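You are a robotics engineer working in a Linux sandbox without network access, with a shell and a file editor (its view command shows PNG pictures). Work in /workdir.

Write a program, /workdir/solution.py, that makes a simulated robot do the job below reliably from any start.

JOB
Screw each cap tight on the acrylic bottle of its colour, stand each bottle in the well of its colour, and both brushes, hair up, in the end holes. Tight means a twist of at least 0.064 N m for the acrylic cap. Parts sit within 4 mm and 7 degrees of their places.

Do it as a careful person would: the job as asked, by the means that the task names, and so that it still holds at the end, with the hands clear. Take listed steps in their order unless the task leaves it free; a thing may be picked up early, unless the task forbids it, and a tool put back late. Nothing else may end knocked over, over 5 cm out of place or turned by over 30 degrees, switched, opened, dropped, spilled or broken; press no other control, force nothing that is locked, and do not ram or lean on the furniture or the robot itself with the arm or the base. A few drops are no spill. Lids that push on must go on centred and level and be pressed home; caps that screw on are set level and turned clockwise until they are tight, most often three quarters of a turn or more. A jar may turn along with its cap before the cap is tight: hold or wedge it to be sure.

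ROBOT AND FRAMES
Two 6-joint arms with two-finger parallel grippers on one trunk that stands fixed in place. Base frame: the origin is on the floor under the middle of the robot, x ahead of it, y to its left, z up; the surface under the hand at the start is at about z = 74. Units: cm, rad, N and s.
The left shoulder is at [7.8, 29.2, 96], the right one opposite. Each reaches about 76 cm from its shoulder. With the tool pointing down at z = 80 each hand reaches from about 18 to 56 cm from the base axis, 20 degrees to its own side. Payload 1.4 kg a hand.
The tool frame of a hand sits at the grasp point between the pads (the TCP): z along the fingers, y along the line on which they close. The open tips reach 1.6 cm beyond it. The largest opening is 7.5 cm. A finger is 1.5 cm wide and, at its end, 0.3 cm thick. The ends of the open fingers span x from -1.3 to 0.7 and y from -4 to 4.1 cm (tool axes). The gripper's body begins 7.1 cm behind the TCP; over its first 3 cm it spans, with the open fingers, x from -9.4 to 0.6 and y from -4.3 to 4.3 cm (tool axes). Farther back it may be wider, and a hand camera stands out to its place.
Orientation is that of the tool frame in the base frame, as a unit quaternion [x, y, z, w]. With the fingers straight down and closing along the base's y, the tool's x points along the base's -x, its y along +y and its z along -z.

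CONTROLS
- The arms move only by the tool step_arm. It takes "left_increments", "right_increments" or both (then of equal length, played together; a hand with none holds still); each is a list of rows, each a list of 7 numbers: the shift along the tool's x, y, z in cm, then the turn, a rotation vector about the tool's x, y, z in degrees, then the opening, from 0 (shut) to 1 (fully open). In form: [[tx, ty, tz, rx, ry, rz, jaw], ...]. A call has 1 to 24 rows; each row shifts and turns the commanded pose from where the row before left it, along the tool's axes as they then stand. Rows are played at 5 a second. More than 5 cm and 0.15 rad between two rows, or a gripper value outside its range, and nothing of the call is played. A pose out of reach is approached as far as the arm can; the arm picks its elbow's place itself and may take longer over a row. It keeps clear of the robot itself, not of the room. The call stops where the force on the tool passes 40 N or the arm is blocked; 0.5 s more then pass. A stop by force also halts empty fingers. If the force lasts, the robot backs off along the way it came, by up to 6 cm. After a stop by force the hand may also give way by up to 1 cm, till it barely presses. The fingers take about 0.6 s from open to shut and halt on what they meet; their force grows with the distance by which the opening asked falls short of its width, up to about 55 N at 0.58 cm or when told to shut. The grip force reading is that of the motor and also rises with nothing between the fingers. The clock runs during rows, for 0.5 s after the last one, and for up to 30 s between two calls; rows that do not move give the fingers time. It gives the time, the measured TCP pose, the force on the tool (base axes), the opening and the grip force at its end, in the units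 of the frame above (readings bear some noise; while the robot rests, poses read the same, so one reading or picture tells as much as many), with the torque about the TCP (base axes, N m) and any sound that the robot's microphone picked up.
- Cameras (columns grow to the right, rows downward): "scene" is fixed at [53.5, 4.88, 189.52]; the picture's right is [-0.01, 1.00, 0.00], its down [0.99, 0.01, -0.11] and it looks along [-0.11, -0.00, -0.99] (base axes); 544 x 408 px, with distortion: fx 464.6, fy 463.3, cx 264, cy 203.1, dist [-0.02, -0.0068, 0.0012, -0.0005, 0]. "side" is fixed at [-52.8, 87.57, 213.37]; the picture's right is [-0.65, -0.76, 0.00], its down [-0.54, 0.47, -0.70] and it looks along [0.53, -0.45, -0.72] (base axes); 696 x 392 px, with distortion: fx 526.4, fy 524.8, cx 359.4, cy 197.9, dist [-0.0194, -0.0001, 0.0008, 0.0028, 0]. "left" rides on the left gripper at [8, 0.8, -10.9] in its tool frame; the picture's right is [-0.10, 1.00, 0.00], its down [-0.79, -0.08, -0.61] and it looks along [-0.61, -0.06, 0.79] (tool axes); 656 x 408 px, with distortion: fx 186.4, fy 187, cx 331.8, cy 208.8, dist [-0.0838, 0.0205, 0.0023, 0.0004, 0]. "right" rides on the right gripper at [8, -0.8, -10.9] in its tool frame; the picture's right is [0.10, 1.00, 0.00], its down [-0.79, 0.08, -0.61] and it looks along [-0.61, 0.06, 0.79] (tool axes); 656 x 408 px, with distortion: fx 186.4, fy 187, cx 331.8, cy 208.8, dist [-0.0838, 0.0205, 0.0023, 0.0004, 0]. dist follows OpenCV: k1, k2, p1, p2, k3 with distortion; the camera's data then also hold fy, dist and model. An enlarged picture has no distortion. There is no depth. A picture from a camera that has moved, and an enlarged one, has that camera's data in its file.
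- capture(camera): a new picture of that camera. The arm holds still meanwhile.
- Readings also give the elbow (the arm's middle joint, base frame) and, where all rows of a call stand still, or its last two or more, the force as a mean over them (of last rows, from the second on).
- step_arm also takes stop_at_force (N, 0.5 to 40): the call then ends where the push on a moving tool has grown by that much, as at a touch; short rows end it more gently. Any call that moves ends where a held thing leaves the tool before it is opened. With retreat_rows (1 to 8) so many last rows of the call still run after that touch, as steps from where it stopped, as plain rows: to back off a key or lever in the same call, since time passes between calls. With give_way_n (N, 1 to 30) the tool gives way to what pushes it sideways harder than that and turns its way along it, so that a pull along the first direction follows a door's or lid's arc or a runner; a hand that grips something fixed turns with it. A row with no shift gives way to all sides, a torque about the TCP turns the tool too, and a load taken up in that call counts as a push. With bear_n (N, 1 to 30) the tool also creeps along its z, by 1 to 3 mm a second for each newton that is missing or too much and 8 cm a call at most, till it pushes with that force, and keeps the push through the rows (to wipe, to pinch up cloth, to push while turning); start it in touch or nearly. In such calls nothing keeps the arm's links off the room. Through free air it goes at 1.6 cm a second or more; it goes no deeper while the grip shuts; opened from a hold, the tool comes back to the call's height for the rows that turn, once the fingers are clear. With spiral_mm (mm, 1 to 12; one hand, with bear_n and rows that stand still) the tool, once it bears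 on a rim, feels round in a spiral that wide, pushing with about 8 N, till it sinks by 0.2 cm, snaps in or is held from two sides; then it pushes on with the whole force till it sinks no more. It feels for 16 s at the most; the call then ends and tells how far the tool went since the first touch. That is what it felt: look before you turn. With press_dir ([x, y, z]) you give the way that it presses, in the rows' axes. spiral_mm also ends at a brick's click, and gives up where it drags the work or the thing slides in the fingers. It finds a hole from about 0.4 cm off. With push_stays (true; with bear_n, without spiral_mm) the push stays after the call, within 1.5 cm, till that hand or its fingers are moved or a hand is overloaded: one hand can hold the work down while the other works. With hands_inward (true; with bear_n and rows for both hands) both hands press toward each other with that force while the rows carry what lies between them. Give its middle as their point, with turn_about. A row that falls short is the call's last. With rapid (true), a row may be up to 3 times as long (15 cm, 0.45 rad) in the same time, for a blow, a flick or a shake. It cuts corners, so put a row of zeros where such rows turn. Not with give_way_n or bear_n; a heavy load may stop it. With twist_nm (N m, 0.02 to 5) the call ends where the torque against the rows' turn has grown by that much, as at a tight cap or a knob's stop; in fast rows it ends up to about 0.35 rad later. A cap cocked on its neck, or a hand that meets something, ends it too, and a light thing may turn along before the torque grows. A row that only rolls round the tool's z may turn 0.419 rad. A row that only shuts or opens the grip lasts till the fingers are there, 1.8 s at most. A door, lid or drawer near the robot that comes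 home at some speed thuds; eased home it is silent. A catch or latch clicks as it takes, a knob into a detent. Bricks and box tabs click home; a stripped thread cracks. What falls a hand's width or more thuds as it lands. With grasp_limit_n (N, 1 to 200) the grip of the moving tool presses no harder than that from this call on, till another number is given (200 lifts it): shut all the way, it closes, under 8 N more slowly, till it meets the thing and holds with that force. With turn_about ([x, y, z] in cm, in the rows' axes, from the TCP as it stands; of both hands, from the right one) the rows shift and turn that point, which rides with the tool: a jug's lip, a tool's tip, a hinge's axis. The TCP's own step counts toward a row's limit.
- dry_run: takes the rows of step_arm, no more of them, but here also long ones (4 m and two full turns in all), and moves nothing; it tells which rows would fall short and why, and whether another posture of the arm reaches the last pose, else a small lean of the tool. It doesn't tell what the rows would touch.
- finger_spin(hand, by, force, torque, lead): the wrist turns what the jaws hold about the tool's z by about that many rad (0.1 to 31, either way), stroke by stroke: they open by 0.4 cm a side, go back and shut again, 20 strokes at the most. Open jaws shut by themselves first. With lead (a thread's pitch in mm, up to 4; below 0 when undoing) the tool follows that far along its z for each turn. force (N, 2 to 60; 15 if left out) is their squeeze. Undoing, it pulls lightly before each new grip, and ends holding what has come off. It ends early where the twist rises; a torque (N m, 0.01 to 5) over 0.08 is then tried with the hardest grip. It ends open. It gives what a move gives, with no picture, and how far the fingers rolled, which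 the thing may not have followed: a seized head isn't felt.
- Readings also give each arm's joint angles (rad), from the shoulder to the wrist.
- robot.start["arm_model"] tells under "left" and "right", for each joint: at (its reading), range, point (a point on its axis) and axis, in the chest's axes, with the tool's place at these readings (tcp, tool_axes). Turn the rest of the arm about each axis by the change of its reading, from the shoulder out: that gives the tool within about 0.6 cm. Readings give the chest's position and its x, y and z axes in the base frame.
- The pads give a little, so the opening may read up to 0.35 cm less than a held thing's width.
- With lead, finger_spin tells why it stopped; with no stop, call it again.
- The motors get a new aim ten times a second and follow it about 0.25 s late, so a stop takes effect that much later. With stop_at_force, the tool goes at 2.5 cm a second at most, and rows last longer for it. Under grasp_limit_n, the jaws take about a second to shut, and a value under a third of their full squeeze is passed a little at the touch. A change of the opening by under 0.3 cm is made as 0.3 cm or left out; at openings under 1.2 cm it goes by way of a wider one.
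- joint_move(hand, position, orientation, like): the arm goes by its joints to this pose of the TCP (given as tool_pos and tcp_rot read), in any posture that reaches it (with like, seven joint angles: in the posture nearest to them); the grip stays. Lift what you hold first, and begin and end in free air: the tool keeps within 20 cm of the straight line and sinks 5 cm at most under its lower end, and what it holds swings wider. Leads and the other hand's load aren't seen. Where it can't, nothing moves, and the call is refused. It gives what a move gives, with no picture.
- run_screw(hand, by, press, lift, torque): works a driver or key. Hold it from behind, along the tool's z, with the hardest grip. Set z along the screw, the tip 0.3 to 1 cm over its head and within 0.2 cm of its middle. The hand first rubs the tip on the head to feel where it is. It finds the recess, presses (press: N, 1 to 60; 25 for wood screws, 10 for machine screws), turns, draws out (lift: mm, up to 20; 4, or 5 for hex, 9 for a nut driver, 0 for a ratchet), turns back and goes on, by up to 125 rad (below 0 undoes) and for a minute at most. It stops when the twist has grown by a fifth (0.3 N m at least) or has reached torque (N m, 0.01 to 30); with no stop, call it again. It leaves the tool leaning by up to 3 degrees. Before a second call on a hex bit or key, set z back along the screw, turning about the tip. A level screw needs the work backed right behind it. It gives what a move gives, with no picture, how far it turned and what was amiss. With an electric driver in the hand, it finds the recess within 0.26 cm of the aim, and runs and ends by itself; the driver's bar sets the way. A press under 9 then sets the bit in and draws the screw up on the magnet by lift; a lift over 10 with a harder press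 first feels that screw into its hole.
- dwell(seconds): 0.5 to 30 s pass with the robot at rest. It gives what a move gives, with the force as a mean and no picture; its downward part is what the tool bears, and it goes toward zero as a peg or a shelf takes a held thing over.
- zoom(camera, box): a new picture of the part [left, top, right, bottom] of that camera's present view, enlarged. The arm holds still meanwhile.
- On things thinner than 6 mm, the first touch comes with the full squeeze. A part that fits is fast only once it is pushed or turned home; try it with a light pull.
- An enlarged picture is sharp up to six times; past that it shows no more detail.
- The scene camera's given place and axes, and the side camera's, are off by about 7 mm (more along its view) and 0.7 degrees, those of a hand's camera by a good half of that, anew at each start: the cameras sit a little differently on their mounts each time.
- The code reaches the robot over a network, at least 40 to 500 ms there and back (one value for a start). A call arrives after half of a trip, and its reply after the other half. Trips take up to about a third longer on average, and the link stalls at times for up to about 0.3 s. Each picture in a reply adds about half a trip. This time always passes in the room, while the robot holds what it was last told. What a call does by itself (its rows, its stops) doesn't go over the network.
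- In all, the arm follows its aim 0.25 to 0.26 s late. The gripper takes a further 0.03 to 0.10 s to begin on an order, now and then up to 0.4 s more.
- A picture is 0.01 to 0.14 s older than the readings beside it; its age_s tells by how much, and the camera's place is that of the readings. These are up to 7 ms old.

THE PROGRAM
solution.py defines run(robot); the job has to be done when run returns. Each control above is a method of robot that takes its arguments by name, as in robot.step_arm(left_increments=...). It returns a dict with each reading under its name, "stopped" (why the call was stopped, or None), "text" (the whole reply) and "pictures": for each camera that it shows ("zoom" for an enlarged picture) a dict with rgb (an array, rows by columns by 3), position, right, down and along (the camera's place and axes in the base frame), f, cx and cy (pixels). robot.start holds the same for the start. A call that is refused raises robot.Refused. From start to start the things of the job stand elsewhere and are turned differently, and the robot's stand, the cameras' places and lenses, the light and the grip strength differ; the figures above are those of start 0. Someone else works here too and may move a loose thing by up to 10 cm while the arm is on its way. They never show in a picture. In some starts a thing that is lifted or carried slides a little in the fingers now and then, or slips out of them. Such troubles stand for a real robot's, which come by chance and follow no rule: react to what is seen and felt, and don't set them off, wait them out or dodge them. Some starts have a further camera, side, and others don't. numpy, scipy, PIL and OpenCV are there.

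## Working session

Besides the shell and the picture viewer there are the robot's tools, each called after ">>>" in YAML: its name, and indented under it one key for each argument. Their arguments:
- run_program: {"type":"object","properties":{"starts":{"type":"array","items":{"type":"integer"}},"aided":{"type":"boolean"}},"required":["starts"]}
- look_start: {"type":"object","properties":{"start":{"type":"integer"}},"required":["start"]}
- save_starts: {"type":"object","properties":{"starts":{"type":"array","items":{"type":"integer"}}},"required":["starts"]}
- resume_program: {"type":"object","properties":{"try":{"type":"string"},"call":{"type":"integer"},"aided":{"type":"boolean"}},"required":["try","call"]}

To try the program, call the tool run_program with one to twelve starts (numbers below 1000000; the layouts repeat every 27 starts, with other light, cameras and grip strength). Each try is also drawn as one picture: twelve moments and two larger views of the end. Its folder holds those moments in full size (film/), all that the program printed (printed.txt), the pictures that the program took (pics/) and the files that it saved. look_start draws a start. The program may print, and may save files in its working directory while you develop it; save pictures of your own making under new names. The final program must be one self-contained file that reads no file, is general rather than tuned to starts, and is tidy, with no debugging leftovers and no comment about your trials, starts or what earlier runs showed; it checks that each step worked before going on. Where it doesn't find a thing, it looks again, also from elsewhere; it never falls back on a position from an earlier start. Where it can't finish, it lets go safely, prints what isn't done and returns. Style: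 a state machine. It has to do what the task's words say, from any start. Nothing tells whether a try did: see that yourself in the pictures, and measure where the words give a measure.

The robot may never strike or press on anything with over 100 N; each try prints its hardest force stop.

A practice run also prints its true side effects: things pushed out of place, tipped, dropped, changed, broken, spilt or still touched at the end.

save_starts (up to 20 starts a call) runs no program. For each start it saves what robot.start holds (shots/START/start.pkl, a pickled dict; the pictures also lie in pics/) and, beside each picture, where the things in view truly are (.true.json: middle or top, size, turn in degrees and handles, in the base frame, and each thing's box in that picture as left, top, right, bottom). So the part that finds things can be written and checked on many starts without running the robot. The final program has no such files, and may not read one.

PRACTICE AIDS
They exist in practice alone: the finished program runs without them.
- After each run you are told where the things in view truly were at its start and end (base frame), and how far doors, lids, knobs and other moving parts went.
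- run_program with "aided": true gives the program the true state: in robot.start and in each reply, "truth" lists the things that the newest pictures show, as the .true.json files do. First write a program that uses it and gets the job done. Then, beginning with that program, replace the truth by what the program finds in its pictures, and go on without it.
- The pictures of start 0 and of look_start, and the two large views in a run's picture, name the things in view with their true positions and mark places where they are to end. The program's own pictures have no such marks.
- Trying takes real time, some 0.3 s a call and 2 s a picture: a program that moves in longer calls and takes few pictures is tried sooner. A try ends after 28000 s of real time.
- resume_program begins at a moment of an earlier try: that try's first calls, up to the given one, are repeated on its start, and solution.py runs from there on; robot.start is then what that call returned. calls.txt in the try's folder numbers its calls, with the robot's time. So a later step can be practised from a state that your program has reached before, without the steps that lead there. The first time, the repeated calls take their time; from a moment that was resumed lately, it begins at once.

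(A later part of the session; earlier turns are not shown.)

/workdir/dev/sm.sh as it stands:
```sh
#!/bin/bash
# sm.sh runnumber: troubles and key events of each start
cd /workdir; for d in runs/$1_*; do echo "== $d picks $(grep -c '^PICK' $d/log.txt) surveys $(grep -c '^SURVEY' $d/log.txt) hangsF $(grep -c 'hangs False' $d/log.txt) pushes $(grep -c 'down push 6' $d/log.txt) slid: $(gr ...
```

View /workdir/view/a.png

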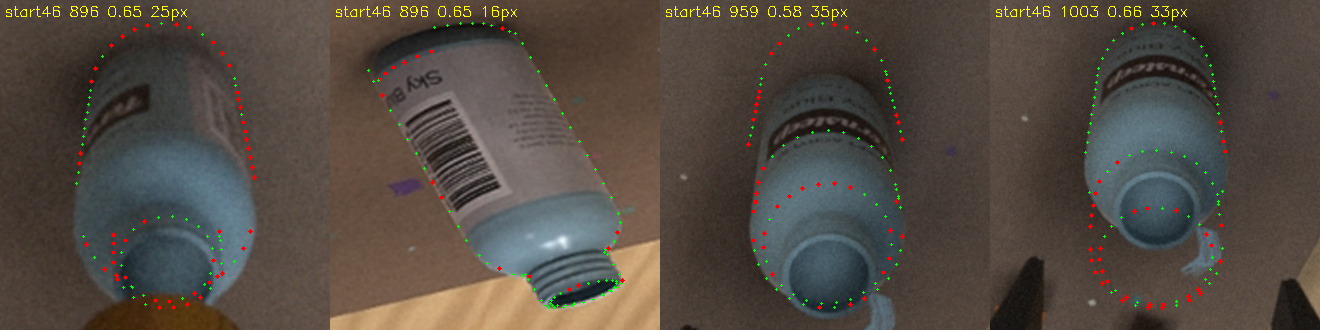

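```bash
cd /workdir && grep -v "stops so far" runs/029_start46/log.txt | awk '/^[A-Z]+ call/{on=($3>=917 && $3<1200)} on' | grep -v "fit #" | cut -c1-190 | head -120
```

```text
SURVEY call 917 t 1555 cpu 95 
      stand #919 (array([-0.03, -0.01,  0.  ]), np.float64(0.0))
   cal left 22 0.97 [ 0.12  0.7   0.73 -2.11 -0.8   0.78] [0.33 0.04 0.02] [ 0.22 -1.11 -0.42  0.01  0.01] [-0.72 -0.18  0.73]
   cal right 18 1.04 [-0.61  0.44  1.07  1.73 -1.24  2.  ] [ 1.75 -0.25 -0.35] [-0.13 -1.03  0.06  0.36  0.04] [ 0.03 -0.18 -0.2 ]
      the bottle of well 1 9.850000000000001 (array([37.36, 24.68, 79.6 ]), 'err [ 0.04 -0.03  0.08] tilt 0.2/0')
      the bottle of well 2 9.850000000000001 (array([48.89, 26.54, 79.49]), 'err [ 0.07  0.01 -0.03] tilt 0.3/0')
      the bottle of well 3 9.850000000000001 (array([ 49.25, -21.19,  79.5 ]), 'err [ 0.07 -0.02 -0.02] tilt 0.3/0')
      the bottle of well 4 9.850000000000001 (array([47.32, 39.66, 79.48]), 'err [ 0.1   0.01 -0.05] tilt 0.1/0')
      the bottle of well 5 10.05 (array([ 39.98, -15.05,  79.6 ]), 'err [ 0.39  0.17 -0.02] tilt 3.0/0')
      a brush 19.5 (array([41.63,  3.12, 76.3 ]), 'err [0.07 0.03 0.  ] tilt 89.9/90')
      a brush 19.5 (array([36.82,  3.09, 76.3 ]), 'err [ 0.06 -0.03 -0.  ] tilt 89.8/90')
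CHOOSE call 952 t 1602 cpu 105 
TIGHTEN call 952 t 1602 cpu 105 the bottle of well 5
  !!! Trouble('the bottle of well 5 is not to be seen where it should be') 
RECOVER call 960 t 1621 cpu 109 
SURVEY call 961 t 1625 cpu 109 
      stand #963 (array([-0.03, -0.02,  0.02]), np.float64(-0.0))
   cal left 24 1.06 [ 0.14  0.66  0.7  -2.04 -0.79  0.79] [ 0.35  0.05 -0.03] [ 0.24 -1.1  -0.42  0.03  0.01] [-0.73 -0.18  0.7 ]
   cal right 23 1.05 [-0.62  0.48  1.08  1.72 -1.24  2.  ] [ 1.76 -0.25 -0.38] [-0.12 -1.03  0.09  0.35  0.04] [ 0.01 -0.18 -0.26]
      the bottle of well 1 9.850000000000001 (array([37.33, 24.71, 79.54]), 'err [ 0.02 -0.01  0.02] tilt 0.1/0')
      the bottle of well 2 9.850000000000001 (array([48.89, 26.53, 79.5 ]), 'err [ 0.06 -0.   -0.03] tilt 0.4/0')
      the bottle of well 3 9.850000000000001 (array([ 49.24, -21.21,  79.54]), 'err [ 0.06 -0.04  0.01] tilt 0.2/0')
      the bottle of well 4 9.850000000000001 (array([47.3 , 39.68, 79.51]), 'err [ 0.08  0.04 -0.01] tilt 0.2/0')
      the bottle of well 5 10.05 (array([ 40.02, -15.04,  79.63]), 'err [0.42 0.18 0.01] tilt 3.3/0')
      a brush 19.5 (array([41.65,  3.07, 76.34]), 'err [ 0.09 -0.01  0.04] tilt 90.2/90')
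      a brush 19.5 (array([36.82,  3.1 , 76.32]), 'err [ 0.06 -0.02  0.02] tilt 89.9/90')
CHOOSE call 996 t 1671 cpu 119 
TIGHTEN call 996 t 1671 cpu 119 the bottle of well 5
  !!! Trouble('the bottle of well 5 is not to be seen where it should be') 
RECOVER call 1004 t 1691 cpu 122 
SURVEY call 1005 t 1694 cpu 122 
      stand #1007 (array([-0.02, -0.01, -0.  ]), np.float64(-0.0))
   cal left 24 1.02 [ 0.21  0.58  0.68 -1.95 -0.78  0.84] [ 0.4   0.07 -0.09] [ 0.23 -1.05 -0.41  0.02  0.  ] [-0.73 -0.19  0.68]
   cal right 24 1.08 [-0.64  0.48  1.2   1.61 -1.24  1.99] [ 1.75 -0.23 -0.31] [-0.12 -1.03  0.08  0.36  0.03] [ 0.02 -0.18 -0.25]
      the bottle of well 1 9.850000000000001 (array([37.36, 24.71, 79.56]), 'err [ 0.04 -0.01  0.04] tilt 0.1/0')
      the bottle of well 2 9.850000000000001 (array([48.91, 26.52, 79.49]), 'err [ 0.08 -0.02 -0.04] tilt 0.2/0')
      the bottle of well 3 9.850000000000001 (array([ 49.27, -21.21,  79.58]), 'err [ 0.08 -0.04  0.06] tilt 0.3/0')
      the bottle of well 4 9.850000000000001 (array([47.3 , 39.67, 79.51]), 'err [ 0.08  0.03 -0.02] tilt 0.1/0')
      the bottle of well 5 8.82 (array([ 39.69, -15.21,  79.05]), 'err [ 0.07 -0.01  0.04] tilt 0.2/0')
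      a brush 19.5 (array([41.63,  3.06, 76.33]), 'err [ 0.07 -0.02  0.03] tilt 90.3/90')
      a brush 19.5 (array([36.83,  3.08, 76.32]), 'err [ 0.07 -0.04  0.02] tilt 90.1/90')
      the cap of well 5 2.12 MISSING
SURVEY call 1062 t 1788 cpu 138 
      stand #1064 (array([-0.02, -0.01, -0.01]), np.float64(-0.0))
   cal left 24 1.05 [ 0.14  0.6   0.57 -1.87 -0.8   0.81] [ 0.35  0.06 -0.06] [ 0.24 -1.05 -0.39  0.02  0.01] [-0.7  -0.18  0.75]
   cal right 24 1.10 [-0.65  0.55  1.19  1.51 -1.21  1.91] [ 1.68 -0.21 -0.18] [-0.08 -0.99  0.04  0.38  0.03] [ 0.06 -0.18 -0.18]
      the bottle of well 1 9.850000000000001 (array([37.34, 24.71, 79.45]), 'err [ 0.02 -0.01 -0.07] tilt 0.0/0')
      the bottle of well 2 9.850000000000001 (array([48.89, 26.59, 79.49]), 'err [ 0.06  0.06 -0.03] tilt 0.3/0')
      the bottle of well 3 9.850000000000001 (array([ 49.27, -21.22,  79.55]), 'err [ 0.08 -0.05  0.02] tilt 0.3/0')
      the bottle of well 4 9.850000000000001 (array([47.34, 39.67, 79.53]), 'err [0.11 0.03 0.  ] tilt 0.1/0')
      the bottle of well 5 8.82 (array([ 39.69, -15.2 ,  79.02]), 'err [ 0.07 -0.    0.01] tilt 0.2/0')
      a brush 19.5 (array([41.63,  3.09, 76.31]), 'err [0.08 0.01 0.01] tilt 89.8/90')
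      a brush 19.5 (array([36.81,  3.12, 76.29]), 'err [ 0.06  0.   -0.  ] tilt 89.9/90')
      the cap of well 5 2.12 MISSING
SURVEY call 1112 t 1885 cpu 155 
      stand #1114 (array([-0.03, -0.02,  0.04]), np.float64(-0.0))
   cal left 24 1.29 [ 0.13  0.58  0.58 -1.84 -0.79  0.8 ] [ 0.35  0.05 -0.08] [ 0.23 -1.06 -0.4   0.04  0.  ] [-0.71 -0.18  0.76]
   cal right 24 1.17 [-0.63  0.52  0.79  2.02 -1.23  1.97] [ 1.72 -0.25 -0.41] [-0.09 -1.01  0.07  0.41  0.03] [ 0.05 -0.17 -0.22]
      the bottle of well 1 9.850000000000001 (array([37.33, 24.71, 79.59]), 'err [ 0.02 -0.01  0.06] tilt 0.2/0')
      the bottle of well 2 9.850000000000001 (array([48.88, 26.51, 79.47]), 'err [ 0.05 -0.02 -0.06] tilt 0.2/0')
      the bottle of well 3 9.850000000000001 (array([ 49.27, -21.23,  79.55]), 'err [ 0.09 -0.06  0.03] tilt 0.3/0')
      the bottle of well 4 9.850000000000001 (array([47.32, 39.72, 79.45]), 'err [ 0.1   0.07 -0.08] tilt 0.1/0')
      the bottle of well 5 8.82 (array([ 39.69, -15.2 ,  78.99]), 'err [ 0.07  0.   -0.01] tilt 0.2/0')
      a brush 19.5 (array([41.64,  3.09, 76.32]), 'err [0.08 0.   0.02] tilt 89.9/90')
      a brush 19.5 (array([36.82,  3.1 , 76.29]), 'err [ 0.07 -0.02 -0.  ] tilt 90.0/90')
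      the cap of well 5 2.12 MISSING
CHOOSE call 1154 t 1963 cpu 172 
PICK call 1154 t 1963 cpu 174 the bottle of well 1 right cost 4.81 lean 40 held -40 from [37.33 24.71 79.59] -> [ 43.62 -29.23  74.6 ] 
      settle 0.03/0.09 n1161
      closed gap 3.39 off [ 0.02  0.02 -0.01]
PLACE call 1162 t 1981 cpu 175 
    load [0.36 0.01 1.3 ] [-0.64  0.   -0.77] slid 0.16
    load [0.27 0.01 1.23] [-0.64  0.01 -0.77] slid 0.12
      settle 0.17/0.20 n1171
      down push 0: off [-0.1   0.03  0.  ] F [-1.3 -0.6  6.2]
    placed the bottle of well 1 [ 43.55 -29.12  74.55]  ([43.1, -29.0, 79.0], 114.0, 0) None
CHOOSE call 1175 t 2003 cpu 178 
PICK call 1175 t 2003 cpu 178 the bottle of well 1 right cost 2.32 lean 5 held 5 from [ 43.54 -29.12  79.47] -> [53.78 -8.1  75.2 ] 
      settle 0.11/0.09 n1183
      closed gap 3.39 off [ 0.02 -0.03 -0.11]
PLACE call 1184 t 2017 cpu 179 
    load [0.05 0.18 1.33] [ 0.08 -0.   -1.  ] slid 0.22
    load [0.07 0.03 1.11] [ 0.08 -0.   -1.  ] slid 0.26
      stand #1190 (array([ 0.15, -0.11,  0.14]), np.float64(-0.11))
      settle 0.09/0.07 n1196
      down push 0: off [-0.08  0.08  0.06] F [-0.8 -1.1  1.8]
      down push 0: off [ 0.03 -0.08  0.05] F [-1.1 -0.6  2.3]
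      down push 0: off [-0.21  0.01 -0.51] F [ 9.8  5.7 -0.7]
      down push 0: off [-0.16 -0.14  0.08] F [-4.6 -2.4  3.6]
    placed the bottle of well 1 [53.65 -8.16 75.26] home ([52.9, -7.9, 79.6], -111.0, 0) None
```

```bash
cd /workdir && cat dev/trace.py; cat dev/go.sh dev/build.sh
```

```text
RESUME=None
MODES={}
#CONFIG
_T0=time.process_time(); REC=[]
def _truth_of(thing,scene):
    """nearest true thing of that kind, in my frame"""
    R=_R[0]; st=[t for t in R.truth if t['name']=='paint stand']
    if st: _R[1]=Stand(*st[0]['centre'][:2],np.radians(st[0]['yaw']+90))
    if _R[1] is None or scene.stand is None: return None
    name={'cap':'acrylic cap','bottle':'acrylic bottle','brush':'shader brush'}[thing.shape.name]
    ref=thing.at(4.4) if name=='acrylic bottle' else thing.middle
    C=[(scene.stand.at(_R[1].local(np.array(t['centre']))),t) for t in R.truth if t['name']==name]
    if not C: return None
    c,t=min(C,key=lambda x:norm(x[0]-ref)); return ref-c,t
def _err(thing,scene):
    x=_truth_of(thing,scene)
    return '' if x is None else 'err %s tilt %.1f/%s'%(x[0],np.degrees(thing.tilt()),x[1]['tilt'])
def _near(name,p):
    C=[t for t in _R[0].truth if t['name']==name]
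    if not C or _R[1] is None: return None
    p=_R[1].at(_J[0].scene.stand.local(p)); t=min(C,key=lambda t:norm(t['centre']-p)); return t['centre'],t['yaw'],t['tilt']
_R=[None,None]; _J=[None]
def wrap(cls,name,before=None,after=None):
    f=getattr(cls,name) if isinstance(cls,type) else globals()[name]
    def g(*a,**k):
        if before: before(*a,**k)
        r=f(*a,**k)
        if after: after(r,*a,**k)
        return r
    if isinstance(cls,type): setattr(cls,name,g)
    else: globals()[name]=g
def slim(v):
    w=object.__new__(View); w.__dict__.update({k:x for k,x in v.__dict__.items() if k not in('rgb','hidden','edge_field','tint','softened')}); return w
def _look(view,cam,points):
    view.call=_R[0].n
    if isinstance(cam,HandCamera): view.hand=(cam.arm.pose(),cam.arm.gap)
wrap(Camera,'look',after=_look)
_deep=[0]
def _fit(r,thing,views,solids,spread,rng=None,side=None,slack=0.001):
    if _J[0].state.name not in('SURVEY','VERIFY'):
        REC.append(dict(thing=replace(thing),views=[slim(v) for v in views],solids=solids,spread=spread,side=side,slack=slack,out=r.thing,share=r.fit.share(),truth=_truth_of(r.thing,_J[0].scene)))
        if np.min(slack)<.01: P('      fit #%d %s L%.2f sp %.2f share %.2f n %s paint %.2f d %s %s'%(views[0].call,thing.shape.name,thing.shape.length,spread[1],r.fit.share(),'+'.join('%d/%d'%x for x in zip(r.fit.matched,r.fit.shown)),r.painted,r.thing.middle-thing.middle,_err(r.thing,_J[0].scene)))
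        elif r.is_absent(): P('      ABSENT #%d %s share %.2f n %d paint %.2f'%(views[0].call,thing,r.fit.share(),r.fit.count(),r.painted))
wrap(None,'fit_thing',after=_fit)
wrap(None,'fit_stand',after=lambda r,stand,view,*a: P('      stand #%d'%view.call,r and (r.origin-stand.origin,round(np.degrees(r.yaw-stand.yaw),2))))
wrap(Arm,'settle',after=lambda r,a,q,tol,pt: P('      settle %.2f/%.2f n%d'%(a.miss(q,pt),tol,_R[0].n)))
wrap(Arm,'calibrate',after=lambda r,a: len(a.stations)>=8 and P('   cal',a.name,len(a.stations),'%.2f'%r,np.degrees(a.errors[:6]),a.errors[6:9],np.degrees(a.errors[9:14]),a.errors[14:17]))
SENDS=[]
def _send(r,a,aims,**o):
    import sys
    names=[]; f=sys._getframe()
    while f:
        if f.f_code.co_name not in('g','_send','run','<module>','_run_code'): names.append(f.f_code.co_name)
        f=f.f_back
    SENDS.append(dict(n=_R[0].n,t=_R[0].t,side=a.side,aims=np.array(aims),q=a.q,force=a.force,moment=_R[0].last[a.name+'_moment'],gap=a.gap,where=names[:5],stopped=r,errors=a.errors))
wrap(Arm,'send',after=_send)
def _glide(r,a,tcp,axes,stride=1.0,push=0.0):
    if stride==0.4: P('      down push %d: off %s F %s'%(push,a.pose()[0]-tcp,a.force))
wrap(Arm,'glide',after=_glide)
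wrap(Worker,'close_on',after=lambda r,w,a,tcp,axes,th,width: P('      closed gap %.2f off %s'%(a.gap,a.pose()[0]-tcp)))
wrap(Worker,'inspect_load',after=lambda r,w,a,v: P('    load',a.load.middle,a.load.axis,'slid',r and round(r,2)))
wrap(Worker,'stroke',after=lambda r,w,a,tcp,arc,push: P('    stroke %.0f of %d stopped %s'%(np.degrees(r[0]),10*len(arc)-10,r[1]),_near('acrylic cap',tcp),_near('acrylic bottle',tcp)))
wrap(Worker,'hanging',after=lambda r,w,a,b: P('    hangs',bool(r),r and (r.middle,r.axis),_near('acrylic bottle',b.middle)))
def _placed(r,w,arm,thing,goals,onto=None):
    t=onto or thing
    P('    placed',t,t.at(0),'home' if w.scene.is_home(t) else '',_near({'cap':'acrylic cap','bottle':'acrylic bottle','brush':'shader brush'}[thing.shape.name],t.middle),onto and _near('acrylic bottle',t.middle))
wrap(Worker,'place',after=_placed)
def _survey(r,job):
    for t in job.scene.things(): P('     ',t,t.shape.length,'MISSING' if t.middle is None else (t.middle,_err(t,job.scene)))
wrap(Job,'survey',after=_survey)
def _desc(t):
    tcp,ax=t.arm.pose(t.pick)
    return '%s %s cost %.2f lean %.0f held %.0f from %s -> %s %s%s'%(t.thing,t.arm.name,t.cost,np.degrees(np.arccos(-ax[2,2])),np.degrees(np.arctan2(t.held.axis[0],-t.held.axis[2])),t.thing.middle,t.goal.at(0),'LYING' if t.goal.tilt()>1 else '','ONTO' if t.onto else '')
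def _state(name):
    f=getattr(Job,name)
    def g(job):
        R=_R[0]
        if name in('choose','survey') and job.scene.hues is not None: dump('ck_%d.pkl'%R.n,R,job)
        P('%s call %d t %.0f cpu %.0f'%(name.upper(),R.n,R.t,time.process_time()-_T0),_desc(job.transfer) if name=='pick' else job.subject if name=='tighten' else '')
        try: return f(job)
        except Exception as e:
            P('  !!! %r'%e, '' if isinstance(e,Trouble) else traceback.format_exc()); raise
    setattr(Job,name,g)
for _n in 'start survey choose pick place tighten recover verify finish'.split(): _state(_n)
import os
START=int(os.getcwd().split('start')[-1].split('_')[0])
def _limit(job):
    m=MODES.get(START,MODES.get(None))
    if m is None or job.scene.hues is None: return
    sc=job.scene
    for t in sc.bottles+sc.caps+sc.brushes:
        want=('b' in m) if t.shape is BRUSH else str(t.paint) in m
        if not want: t.failures=99
    if all(sc.is_home(t) or t.failures>=MOST_FAILURES for t in sc.bottles+sc.brushes):
        if '+' in m:
            MODES[START]=None
            for t in sc.bottles+sc.caps+sc.brushes: t.failures%=99
        else: job.searches=9
wrap(Job,'choose',before=_limit)
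def run(robot):
    R=_R[0]=Counting(robot,RESUME[1] if RESUME else 0)
    _J[0]=load_state('/workdir/runs/%s/ck_%d.pkl'%RESUME,R) if RESUME else Job(R)
    if RESUME:
        _J[0].early_views=[]
        for a,vs in getattr(_J[0].worker,'located',{}).items():
            a.stations=[]
            for v in vs: a.note(v)
    try: _J[0].run()
    finally:
        dump('rec.pkl',R,REC); dump('sends.pkl',R,SENDS); print('calls',R.n,'t',R.t,'cpu %.0f'%(time.process_time()-_T0),'MB',__import__('resource').getrusage(0).ru_maxrss//1024)
#!/bin/bash
# go.sh "python config line(s)": build with harness; e.g. go.sh "RESUME=('019_start2',80); MODES={None:'0b'}"
cd /workdir; python3 - "$1" <<'Q'
import sys
open('dev/trace_cfg.py','w').write(open('dev/trace.py').read().replace('#CONFIG',sys.argv[1]))
Q
dev/build.sh dev/harness.py dev/trace_cfg.py
#!/bin/bash
# build.sh [extra files]: parts + extras -> solution.py ; parts -> dev/lib.py
cd /workdir
python3 - "$@" <<'P'
import sys,glob
src='\n\n\n'.join(open(f).read().strip('\n') for f in sorted(glob.glob('parts/*.py')))+'\n'
open('dev/lib.py','w').write(src)
open('solution.py','w').write(src+''.join('\n\n'+open(f).read() for f in sys.argv[1:]))
P
python3 -m py_compile solution.py
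```

```bash
cd /workdir && grep -v "stops so far" runs/029_start46/log.txt | awk '/^[A-Z]+ call/{on=($3>=1200)} on' | grep -v "fit #\|settle\|down push\|load \[\|closed\|   cal\|stand #" | cut -c1-190 | head -150; cat runs/029_start46/printed.txt | tail -20; ls runs/029_start46
```

```text
CHOOSE call 1203 t 2047 cpu 182 
PICK call 1203 t 2047 cpu 184 the bottle of well 2 left cost 6.46 lean 30 held -30 from [48.88 26.51 79.47] -> [53.82 -2.7  75.2 ] 
PLACE call 1213 t 2069 cpu 185 
    placed the bottle of well 2 [53.83 -2.54 75.43] home ([52.9, -2.3, 79.6], 112.0, 0) None
CHOOSE call 1235 t 2100 cpu 187 
PICK call 1235 t 2100 cpu 189 the bottle of well 3 right cost 7.24 lean 30 held -30 from [ 49.27 -21.23  79.55] -> [53.85  2.7  75.2 ] 
PLACE call 1246 t 2123 cpu 191 
    placed the bottle of well 3 [53.88  2.93 75.29] home ([52.9, 3.0, 79.6], -118.0, 0) None
CHOOSE call 1265 t 2151 cpu 193 
PICK call 1265 t 2151 cpu 195 the bottle of well 4 left cost 3.21 lean 5 held 5 from [47.32 39.72 79.45] -> [53.89  8.1  75.2 ] 
PLACE call 1277 t 2177 cpu 195 
    placed the bottle of well 4 [53.82  8.06 75.4 ] home ([52.9, 8.3, 79.6], -163.0, 0) None
CHOOSE call 1294 t 2202 cpu 197 
PICK call 1294 t 2202 cpu 198 a brush left cost 6.20 lean 25 held -70 from [41.64  3.09 76.32] -> [53.97 18.   75.2 ] 
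PLACE call 1304 t 2223 cpu 198 
    placed a brush [54.05 18.13 75.17] home ([53.1, 18.3, 84.9], -13.0, 0) None
CHOOSE call 1325 t 2253 cpu 200 
PICK call 1325 t 2253 cpu 200 a brush left cost 5.94 lean 15 held -75 from [36.82  3.1  76.29] -> [ 53.74 -12.6   75.2 ] 
PLACE call 1333 t 2268 cpu 201 
    placed a brush [ 53.55 -12.71  75.23] home ([53.1, -12.2, 84.9], -1.0, 1) None
CHOOSE call 1354 t 2299 cpu 202 
VERIFY call 1354 t 2299 cpu 202 
SURVEY call 1365 t 2326 cpu 205 
      the bottle of well 1 9.850000000000001 (array([53.7 , -8.16, 80.11]), 'err [ 0.02  0.05 -0.02] tilt 0.7/0')
      the bottle of well 2 9.850000000000001 (array([53.79, -2.73, 80.19]), 'err [ 0.07 -0.04  0.07] tilt 0.9/0')
      the bottle of well 3 9.850000000000001 (array([53.81,  2.7 , 80.14]), 'err [0.06 0.01 0.02] tilt 0.7/0')
      the bottle of well 4 9.850000000000001 (array([53.79,  8.04, 80.22]), 'err [-0.01  0.04  0.1 ] tilt 0.5/0')
      the bottle of well 5 8.82 (array([ 39.68, -15.2 ,  79.01]), 'err [ 0.05  0.   -0.  ] tilt 0.3/0')
      a brush 19.5 (array([54.05, 18.11, 84.92]), 'err [0.08 0.12 0.02] tilt 0.1/0')
      a brush 19.5 (array([ 53.91, -12.5 ,  84.99]), 'err [0.07 0.   0.09] tilt 1.0/1')
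      the cap of well 5 2.12 (array([ 48.34, -15.55,  75.93]), 'err [ 0.12  0.01 -0.07] tilt 90.8/90')
CHOOSE call 1406 t 2396 cpu 215 
PICK call 1406 t 2396 cpu 221 the cap of well 5 right cost 9.53 lean 26 held 65 from [ 48.34 -15.55  75.93] -> [ 44.71 -25.23  76.01] LYING
PLACE call 1413 t 2414 cpu 222 
    placed the cap of well 5 [ 44.57 -24.66  75.96]  ([43.0, -24.5, 76.0], -90.0, 90) None
CHOOSE call 1424 t 2428 cpu 224 
PICK call 1424 t 2428 cpu 226 the cap of well 5 right cost 6.28 lean 50 held 40 from [ 43.51 -24.67  75.97] -> [ 43.61 -31.23  74.6 ] 
PLACE call 1432 t 2442 cpu 227 
    placed the cap of well 5 [ 43.48 -31.13  74.61]  ([42.9, -30.8, 75.6], -168.0, 0) None
CHOOSE call 1444 t 2461 cpu 229 
PICK call 1444 t 2461 cpu 229 the cap of well 5 right cost 1.87 lean 0 held 0 from [ 43.49 -31.13  75.67] -> [ 39.66 -15.19  82.93] ONTO
PLACE call 1453 t 2477 cpu 230 
    hangs True (array([ 0.25, -0.03,  6.04]), array([-0.01,  0.  , -1.  ])) ([38.3, -14.5, 80.3], 14.0, 1)
    placed the bottle of well 5 [ 39.67 -15.35  74.64]  ([38.9, -15.3, 84.0], -138.0, 0) ([38.9, -15.3, 79.0], 14.0, 0)
CHOOSE call 1488 t 2522 cpu 233 
TIGHTEN call 1488 t 2522 cpu 233 the bottle of well 5
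    stroke 150 of 150 stopped False ([38.9, -15.3, 84.0], -138.0, 0) ([38.9, -15.3, 79.0], 14.0, 0)
    stroke 149 of 150 stopped False ([39.0, -15.6, 83.8], 72.0, 0) ([39.0, -15.6, 79.0], 13.0, 0)
    stroke 150 of 150 stopped False ([39.0, -15.7, 83.7], -78.0, 0) ([39.0, -15.7, 79.0], 11.0, 0)
    stroke 149 of 150 stopped False ([39.0, -15.8, 83.6], 132.0, 0) ([39.0, -15.8, 79.0], 10.0, 0)
   [call 1543 step_arm stopped: stopped in row 18 (right hand): the torque grew by the amount asked; the commanded pose is now the measured one]
    stroke 118 of 140 stopped True ([38.9, -15.8, 83.5], -18.0, 0) ([38.9, -15.8, 79.0], 8.0, 0)
   [call 1551 step_arm stopped: stopped in row 3 (right hand): the torque grew by the amount asked; the commanded pose is now the measured one]
    stroke 12 of 30 stopped True ([38.8, -15.9, 83.4], -136.0, 0) ([38.8, -15.9, 79.0], 7.0, 0)
CHOOSE call 1556 t 2662 cpu 239 
PICK call 1556 t 2662 cpu 241 the bottle of well 5 right cost 5.81 lean 35 held -35 from [ 39.58 -16.27  79.58] -> [39.96 16.8  74.6 ] 
PLACE call 1564 t 2679 cpu 241 
    placed the bottle of well 5 [40.02 16.98 74.74]  ([38.8, 16.9, 79.0], 33.0, 0) None
CHOOSE call 1580 t 2700 cpu 244 
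PICK call 1580 t 2700 cpu 246 the bottle of well 5 left cost 5.00 lean 5 held 5 from [40.02 16.92 79.67] -> [40.04 28.8  74.6 ] 
PLACE call 1590 t 2725 cpu 246 
    placed the bottle of well 5 [40.1  28.78 74.65]  ([39.0, 29.0, 79.0], 48.0, 0) None
CHOOSE call 1605 t 2743 cpu 248 
PICK call 1605 t 2743 cpu 250 the bottle of well 5 left cost 5.00 lean 0 held 0 from [40.12 28.79 79.58] -> [53.93 13.5  75.2 ] 
PLACE call 1614 t 2756 cpu 250 
    placed the bottle of well 5 [54.08 13.51 75.29] home ([53.0, 13.8, 79.6], -89.0, 0) None
CHOOSE call 1632 t 2784 cpu 252 
VERIFY call 1632 t 2784 cpu 252 
FINISH call 1644 t 2816 cpu 255 
PLACE: the bottle of well 5 is not to be seen where it should be
RECOVER: the right arm was stopped: stopped in row 6 (right hand): the force on the tool passed its limit at 55 N (the readings are from after the stop); the commanded pose is now the measured one
RECOVER: the right arm was stopped: stopped in row 6 (right hand): the force on the tool passed its limit at 61 N (the readings are from after the stop); the commanded pose is now the measured one
RECOVER: the right arm was stopped: stopped in row 6 (right hand): the force on the tool passed its limit at 60 N (the readings are from after the stop); the commanded pose is now the measured one
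TIGHTEN: the bottle of well 5 is not to be seen where it should be
TIGHTEN: the bottle of well 5 is not to be seen where it should be
All caps are tight, and all bottles and brushes stand in their places.
calls 1646 t 2824.9 cpu 255 MB 300
calls.txt
ck_1005.pkl
ck_1062.pkl
ck_108.pkl
ck_1112.pkl
ck_1154.pkl
ck_1175.pkl
ck_1203.pkl
ck_1235.pkl
ck_1265.pkl
ck_1294.pkl
ck_1325.pkl
ck_1354.pkl
ck_1365.pkl
ck_1406.pkl
ck_1424.pkl
ck_1444.pkl
ck_1488.pkl
ck_149.pkl
ck_1556.pkl
ck_1580.pkl
ck_1605.pkl
ck_1632.pkl
ck_223.pkl
ck_241.pkl
ck_261.pkl
ck_409.pkl
ck_484.pkl
ck_50.pkl
ck_514.pkl
ck_541.pkl
ck_611.pkl
ck_679.pkl
ck_702.pkl
ck_750.pkl
ck_830.pkl
ck_85.pkl
ck_858.pkl
ck_880.pkl
ck_917.pkl
ck_952.pkl
ck_961.pkl
ck_996.pkl
film
film.png
log.txt
pics
printed.txt
rec.pkl
sends.pkl
solution.py
```

```bash
cd /workdir && sed -n 160,262p runs/029_start46/log.txt | cut -c1-175
```

```text
CHOOSE call 261 t 483 cpu 34 
PICK call 261 t 483 cpu 34 the cap of well 2 left cost 2.71 lean 5 held 5 from [ 35.72 -13.05  75.65] -> [47.82 26.95 82.94] ONTO
      fit #269 cap L2.12 sp 0.25 share 0.94 n 62/66 paint 0.86 d [-0.11 -0.27 -0.02] err [-0.04 -0.14  0.05] tilt 0.4/0
      settle 0.10/0.09 n272
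      closed gap 2.64 off [ 0.12 -0.29  0.02]
PLACE call 273 t 507 cpu 34 
      fit #276 cap L2.12 sp 0.10 share 0.87 n 33/40+12/12 paint 0.91 d [ 0.09 -0.12  0.18] err [ 0.04 -0.16 -0.17] tilt 0.1/1
      fit #276 cap L2.12 sp 0.50 share 0.86 n 34/40+4/4 paint 0.86 d [ 0.08 -0.31  0.3 ] err [ 0.03 -0.35 -0.05] tilt 19.1/1
    load [-0.18  0.09  1.02] [ 0.1  0.  -1. ] slid 0.23
      fit #279 cap L2.12 sp 0.10 share 0.80 n 35/44+10/12 paint 0.91 d [0.08 0.13 0.2 ] err [ 0.15 -0.2  -0.06] tilt 0.4/1
      fit #279 cap L2.12 sp 0.50 share 0.96 n 39/41+11/11 paint 0.86 d [0.1 0.3 0.5] err [ 0.17 -0.03  0.24] tilt 4.5/1
    load [0.17 0.19 0.54] [ 0.17  0.   -0.99] slid 0.64
      fit #279 bottle L8.82 sp 0.25 share 0.82 n 60/73 paint 0.86 d [ 0.26 -0.21  0.07] err [ 0.17 -0.11  0.07] tilt 0.3/0
      settle 0.08/0.07 n284
      down push 0: off [-0.04  0.03  0.08] F [0.5 0.  5. ]
      down push 6: off [-0.06  0.05  0.13] F [ 4.5 -3.4 10.2]
      settle 0.05/0.07 n291
      down push 0: off [0.05 0.48 0.31] F [ 1.1 -0.4  5. ]
      down push 6: off [0.05 0.31 0.11] F [ 5.2 -2.  10.9]
      settle 0.06/0.07 n294
      down push 0: off [0.15 0.13 0.32] F [-0.9  0.   5.7]
      down push 6: off [0.04 0.09 0.16] F [ 5.5 -2.5  9.1]
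      fit #299 bottle L8.82 sp 0.10 share 0.89 n 44/50+77/86 paint 0.92 d [0.04 0.33 0.02] err [0.11 0.12 0.09] tilt 0.1/0
      fit #299 bottle L8.82 sp 0.10 share 0.49 n 20/38+25/53 paint 0.57 d [-0.03 -0.3  -0.04] err [ 0.66 -0.52  1.46] tilt 1.8/0
      fit #299 bottle L8.82 sp 0.60 share 0.79 n 28/36+43/54 paint 0.54 d [-0.26  0.87 -0.42] err [0.43 0.64 1.09] tilt 5.0/0
    hangs False None ([47.0, 27.2, 79.0], -170.0, 0)
      fit #303 bottle L8.82 sp 0.10 share 0.88 n 57/64+77/88 paint 0.92 d [0.06 0.16 0.05] err [ 0.13 -0.05  0.12] tilt 0.2/0
      fit #303 bottle L8.82 sp 0.10 share 0.46 n 17/37+24/52 paint 0.00 d [ 0.03 -0.01  0.01] err [ 0.01 -0.17  4.23] tilt 1.2/0
      fit #303 bottle L8.82 sp 0.60 share 0.70 n 26/37+35/50 paint 0.01 d [-0.08  0.91  0.09] err [-0.09  0.75  4.31] tilt 3.2/0
    hangs False None ([47.0, 27.2, 79.0], -170.0, 0)
      fit #305 cap L2.12 sp 0.10 share 0.92 n 39/42+8/9 paint 0.86 d [ 0.01  0.   -0.01] err [0.1  0.04 0.3 ] tilt 0.3/5
      fit #305 cap L2.12 sp 0.50 share 0.89 n 39/44+10/11 paint 0.89 d [ 0.   -0.11 -0.21] err [ 0.1  -0.07  0.1 ] tilt 4.7/5
    load [0.17 0.2  0.56] [ 0.18  0.01 -0.98] slid 0.02
      fit #305 bottle L8.82 sp 0.25 share 0.86 n 56/65 paint 0.86 d [0.04 0.16 0.04] err [ 0.13 -0.06  0.04] tilt 0.2/0
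      settle 0.05/0.07 n307
      down push 0: off [0.01 0.09 0.1 ] F [ 0.7 -0.3  4.1]
      down push 6: off [0.   0.03 0.17] F [ 4.2 -4.1 12.4]
      settle 0.08/0.07 n312
      down push 0: off [0.06 0.25 0.48] F [-5.   0.3  9. ]
      down push 6: off [0.05 0.28 0.52] F [-3.5 -2.8 15.7]
      settle 0.05/0.07 n320
      down push 0: off [0.18 0.16 0.1 ] F [-3.7  0.3  3.1]
      down push 6: off [ 0.1  -0.05  0.21] F [-0.7  0.5  7.9]
      fit #325 bottle L8.82 sp 0.10 share 0.89 n 47/52+77/87 paint 0.92 d [0.09 0.14 0.06] err [0.12 0.18 0.1 ] tilt 0.2/0
      fit #325 bottle L8.82 sp 0.10 share 0.55 n 23/37+27/54 paint 0.62 d [-0.16  0.05 -0.03] err [0.7  0.07 1.51] tilt 0.8/0
      fit #325 bottle L8.82 sp 0.60 share 0.63 n 26/32+26/50 paint 0.44 d [-0.15 -1.58 -0.1 ] err [ 0.71 -1.57  1.45] tilt 16.1/0
    hangs False None ([47.1, 27.1, 79.0], -169.0, 0)
      fit #329 bottle L8.82 sp 0.10 share 0.87 n 54/62+74/85 paint 0.92 d [0.07 0.07 0.02] err [0.1  0.11 0.06] tilt 0.8/0
      fit #329 bottle L8.82 sp 0.10 share 0.61 n 22/38+31/49 paint 0.00 d [ 0.06 -0.07  0.08] err [0.01 0.08 4.39] tilt 1.6/0
      fit #329 bottle L8.82 sp 0.60 share 0.67 n 20/33+34/48 paint 0.02 d [-0.08  0.43  0.1 ] err [-0.13  0.57  4.4 ] tilt 8.4/0
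    hangs False None ([47.1, 27.1, 79.0], -169.0, 0)
      fit #331 cap L2.12 sp 0.10 share 0.87 n 37/43+8/9 paint 0.86 d [ 0.01 -0.03 -0.01] err [0.08 0.1  0.28] tilt 0.4/5
      fit #331 cap L2.12 sp 0.50 share 0.84 n 36/44+11/12 paint 0.89 d [-0.01 -0.13 -0.19] err [ 0.06 -0.01  0.1 ] tilt 4.9/5
    load [0.14 0.21 0.56] [ 0.18  0.01 -0.98] slid 0.03
      fit #331 bottle L8.82 sp 0.25 share 0.84 n 51/61 paint 0.86 d [ 0.06  0.06 -0.  ] err [ 0.1  0.1 -0. ] tilt 0.8/0
      settle 0.08/0.07 n335
      down push 0: off [0.08 0.15 0.51] F [ 3.8 -4.  13. ]
      down push 6: off [0.09 0.13 0.62] F [-4.3 -1.5 17.7]
      settle 0.04/0.07 n338
      down push 0: off [0.02 0.15 0.11] F [ 4.3 -1.9  6.3]
      down push 6: off [-0.01  0.13  0.28] F [-3.1 -0.6  7.6]
      settle 0.07/0.07 n344
      down push 0: off [ 0.   -0.01  0.12] F [ 1.6 -0.8  6.6]
      down push 6: off [-0.    0.    0.21] F [ 3.1 -4.7 14.1]
      fit #349 bottle L8.82 sp 0.10 share 0.90 n 38/43+79/87 paint 0.92 d [-0.07  0.1   0.06] err [0.13 0.1  0.05] tilt 0.5/0
      fit #349 bottle L8.82 sp 0.10 share 0.62 n 26/38+30/53 paint 0.59 d [-0.42  0.23  0.02] err [0.35 0.45 1.59] tilt 0.2/0
      fit #349 bottle L8.82 sp 0.60 share 0.56 n 24/35+25/53 paint 0.36 d [-0.36  0.54 -0.1 ] err [0.41 0.75 1.46] tilt 7.5/0
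    hangs False None ([47.0, 27.2, 79.0], -169.0, 0)
      fit #353 bottle L8.82 sp 0.10 share 0.83 n 51/59+69/85 paint 0.92 d [-0.04  0.09  0.02] err [0.16 0.09 0.02] tilt 1.0/0
      fit #353 bottle L8.82 sp 0.10 share 0.66 n 22/38+37/51 paint 0.00 d [0.05 0.01 0.07] err [0.07 0.19 4.29] tilt 1.3/0
      fit #353 bottle L8.82 sp 0.60 share 0.71 n 29/36+31/49 paint 0.00 d [0.03 0.14 0.21] err [0.05 0.32 4.43] tilt 5.3/0
    hangs False None ([47.0, 27.2, 79.0], -169.0, 0)
      fit #355 cap L2.12 sp 0.10 share 0.90 n 39/43+8/9 paint 0.86 d [ 0.01 -0.04  0.02] err [0.16 0.14 0.33] tilt 0.6/5
      fit #355 cap L2.12 sp 0.50 share 0.95 n 42/44+11/12 paint 0.89 d [ 0.   -0.14 -0.18] err [0.15 0.03 0.13] tilt 4.8/5
    load [0.11 0.22 0.54] [ 0.18  0.01 -0.98] slid 0.04
      fit #355 bottle L8.82 sp 0.25 share 0.83 n 48/58 paint 0.86 d [-0.07  0.14 -0.01] err [ 0.15  0.08 -0.01] tilt 1.0/0
      settle 0.02/0.07 n358
      down push 0: off [0.02 0.18 0.58] F [ 1.4 -2.6  9.3]
      down push 6: off [-0.04  0.17  0.68] F [ 0.  -2.7 18.5]
      settle 0.04/0.07 n365
      down push 0: off [0.   0.16 0.57] F [-0.3 -0.6  8.4]
      down push 6: off [-0.02  0.21  0.69] F [-1.1 -3.  19.2]
      settle 0.08/0.07 n371
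      down push 0: off [0.08 0.26 0.53] F [ 4.2 -4.7 13.4]
      down push 6: off [0.04 0.24 0.69] F [ 0.9 -4.  20.6]
      fit #376 bottle L8.82 sp 0.10 share 0.91 n 44/48+80/88 paint 0.92 d [0.02 0.15 0.1 ] err [0.16 0.13 0.08] tilt 0.2/0
      fit #376 bottle L8.82 sp 0.10 share 0.48 n 20/37+24/54 paint 0.62 d [-0.22 -0.07 -0.  ] err [0.7  0.1  1.57] tilt 1.3/0
      fit #376 bottle L8.82 sp 0.60 share 0.60 n 24/35+29/54 paint 0.51 d [ 0.09 -0.61 -0.27] err [ 1.   -0.44  1.31] tilt 8.3/0
    hangs False None ([47.0, 27.3, 79.0], -169.0, 0)
      fit #380 bottle L8.82 sp 0.10 share 0.83 n 48/59+72/85 paint 0.92 d [0.04 0.16 0.03] err [0.19 0.14 0.02] tilt 0.9/0
      fit #380 bottle L8.82 sp 0.10 share 0.63 n 26/39+31/51 paint 0.00 d [0.04 0.09 0.06] err [0.07 0.33 4.31] tilt 1.8/0
      fit #380 bottle L8.82 sp 0.60 share 0.67 n 25/36+32/49 paint 0.00 d [0.08 0.14 0.15] err [0.11 0.38 4.39] tilt 5.4/0
    hangs False None ([47.0, 27.3, 79.0], -169.0, 0)
      fit #382 cap L2.12 sp 0.10 share 0.86 n 36/43+8/8 paint 0.86 d [ 0.01  0.02 -0.01] err [0.15 0.15 0.33] tilt 0.4/5
      fit #382 cap L2.12 sp 0.50 share 0.80 n 34/44+10/11 paint 0.89 d [ 0.   -0.08 -0.17] err [0.14 0.05 0.16] tilt 4.5/5
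    load [0.13 0.23 0.55] [ 0.18  0.01 -0.98] slid 0.03
      fit #382 bottle L8.82 sp 0.25 share 0.92 n 49/53 paint 0.86 d [0.03 0.18 0.04] err [0.2  0.09 0.04] tilt 0.2/0
      settle 0.04/0.07 n388
      down push 0: off [0.   0.07 0.54] F [-0.7 -1.1  8.7]
      down push 6: off [-0.03  0.21  0.62] F [ 0.6 -2.9 19.5]
      settle 0.03/0.07 n393
      down push 0: off [0.06 0.32 0.42] F [-2.7  0.8  5.3]
      down push 6: off [0.1  0.54 0.58] F [-2.2  0.5 12.2]
```

```bash
cd /workdir && dev/sm.sh 029 | grep -v "stops so far"
```

```text
== runs/029_start30 picks 28 surveys 3 hangsF 2 pushes 27 slid: 0.52  calls 1398 t 2732.8 cpu 188 MB 313
   PLACE 754:   !!! Trouble('the left arm was stopped: stopped in row 7 (left hand): the held thing left the tool; the commanded pose is now the measu
   PLACE 1016:    [call 1017 {'heard': 'thud', 'stopped in row 10 (right hand)': 'the held thing left the tool; the commanded pose is now the measured
   PLACE 1016:   !!! Trouble('the right arm was stopped: stopped in row 10 (right hand): the held thing left the tool; the commanded pose is now the m
== runs/029_start31 picks 24 surveys 5 hangsF 0 pushes 15 slid: 0.75  calls 1202 t 2011.5 cpu 185 MB 301
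   TIGHTEN 399:       ABSENT #404 the bottle of well 3 share 0.44 n 41 paint 0.43
   PICK 653:   !!! Trouble('the cap of well 4 is not to be seen where it should be') 
   PICK 695:   !!! Trouble('the cap of well 4 is not to be seen where it should be') 
   PICK 739:   !!! Trouble('the cap of well 4 is not to be seen where it should be') 
   PICK 783:   !!! Trouble('the cap of well 4 is not to be seen where it should be') 
== runs/029_start33 picks 23 surveys 12 hangsF 0 pushes 13 slid: 0.51  calls 1376 t 2711.0 cpu 247 MB 294
   PICK 109:   !!! Trouble('the cap of well 1 is not to be seen where it should be') 
   TIGHTEN 218:   !!! Trouble('the cap on the bottle of well 1 has not come down') 
   TIGHTEN 706:       ABSENT #711 the bottle of well 5 share 0.49 n 45 paint 0.00
   PICK 804:   !!! Trouble('the cap of well 4 is not to be seen where it should be') 
   PICK 848:   !!! Trouble('the cap of well 4 is not to be seen where it should be') 
   PICK 892:   !!! Trouble('the cap of well 4 is not to be seen where it should be') 
   PICK 936:   !!! Trouble('the cap of well 4 is not to be seen where it should be') 
   PICK 979:       ABSENT #983 the cap of well 4 share 0.38 n 23 paint 0.42
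   PICK 979:   !!! Trouble('the cap of well 4 is no longer where it was') 
   PICK 1019:   !!! Trouble('the cap of well 4 is not to be seen where it should be') 
== runs/029_start37 picks 20 surveys 8 hangsF 2 pushes 22 slid:  calls 1375 t 2436.9 cpu 286 MB 301
   PLACE 830:   !!! Trouble('the right arm was stopped: stopped in row 4 (right hand): the held thing left the tool; the commanded pose is now the mea
   PLACE 926:   !!! Trouble('the bottle of well 4 is not to be seen where it should be') 
   SURVEY 954:       the bottle of well 4 9.850000000000001 MISSING
   SURVEY 1009:       the bottle of well 4 9.850000000000001 MISSING
   SURVEY 1068:       the bottle of well 4 9.850000000000001 MISSING
== runs/029_start41 picks 19 surveys 1 hangsF 0 pushes 15 slid:  calls 1053 t 1767.6 cpu 114 MB 295
== runs/029_start43 picks 23 surveys 1 hangsF 0 pushes 16 slid: 0.75  calls 1099 t 2114.3 cpu 137 MB 301
== runs/029_start46 picks 26 surveys 7 hangsF 10 pushes 30 slid: 0.64  calls 1646 t 2824.9 cpu 255 MB 300
   PLACE 891:   !!! Trouble('the bottle of well 5 is not to be seen where it should be') 
   RECOVER 898:   !!! Trouble('the right arm was stopped: stopped in row 6 (right hand): the force on the tool passed its limit at 55 N (the readings 
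   RECOVER 903:   !!! Trouble('the right arm was stopped: stopped in row 6 (right hand): the force on the tool passed its limit at 61 N (the readings 
   RECOVER 908:   !!! Trouble('the right arm was stopped: stopped in row 6 (right hand): the force on the tool passed its limit at 60 N (the readings 
   TIGHTEN 952:   !!! Trouble('the bottle of well 5 is not to be seen where it should be') 
   TIGHTEN 996:   !!! Trouble('the bottle of well 5 is not to be seen where it should be') 
   SURVEY 1005:       the cap of well 5 2.12 MISSING
   SURVEY 1062:       the cap of well 5 2.12 MISSING
   SURVEY 1112:       the cap of well 5 2.12 MISSING
== runs/029_start52 picks 21 surveys 1 hangsF 0 pushes 15 slid: 0.7  calls 1064 t 1779.2 cpu 123 MB 312
== runs/029_start53 picks 12 surveys 14 hangsF 0 pushes 9 slid: 0.49  calls 662 t 1455.7 cpu 94 MB 298
   PLACE 105:   !!! Trouble('the right arm was stopped: stopped in row 4 (right hand): the held thing left the tool; the commanded pose is now the mea
   PICK 594:   !!! Trouble('the left arm was stopped: left hand out of reach, approached as far as the arm can') 
   PICK 644:   !!! Trouble('the left arm was stopped: left hand out of reach, approached as far as the arm can') 
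   SURVEY 650:   !!! Trouble('the left arm was stopped: left hand out of reach, approached as far as the arm can') 
   SURVEY 651:   !!! Trouble('the left arm was stopped: left hand out of reach, approached as far as the arm can') 
   SURVEY 652:   !!! Trouble('the left arm was stopped: left hand out of reach, approached as far as the arm can') 
   SURVEY 653:   !!! Trouble('the left arm was stopped: left hand out of reach, approached as far as the arm can') 
   SURVEY 654:   !!! Trouble('the left arm was stopped: left hand out of reach, approached as far as the arm can') 
   SURVEY 655:   !!! Trouble('the left arm was stopped: left hand out of reach, approached as far as the arm can') 
   SURVEY 656:   !!! Trouble('the left arm was stopped: left hand out of reach, approached as far as the arm can') 
   SURVEY 657:   !!! Trouble('the left arm was stopped: left hand out of reach, approached as far as the arm can') 
   SURVEY 658:   !!! Trouble('the left arm was stopped: left hand out of reach, approached as far as the arm can') 
   SURVEY 659:   !!! Trouble('the left arm was stopped: left hand out of reach, approached as far as the arm can') 
   SURVEY 660:   !!! Trouble('the left arm was stopped: left hand out of reach, approached as far as the arm can') 
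```

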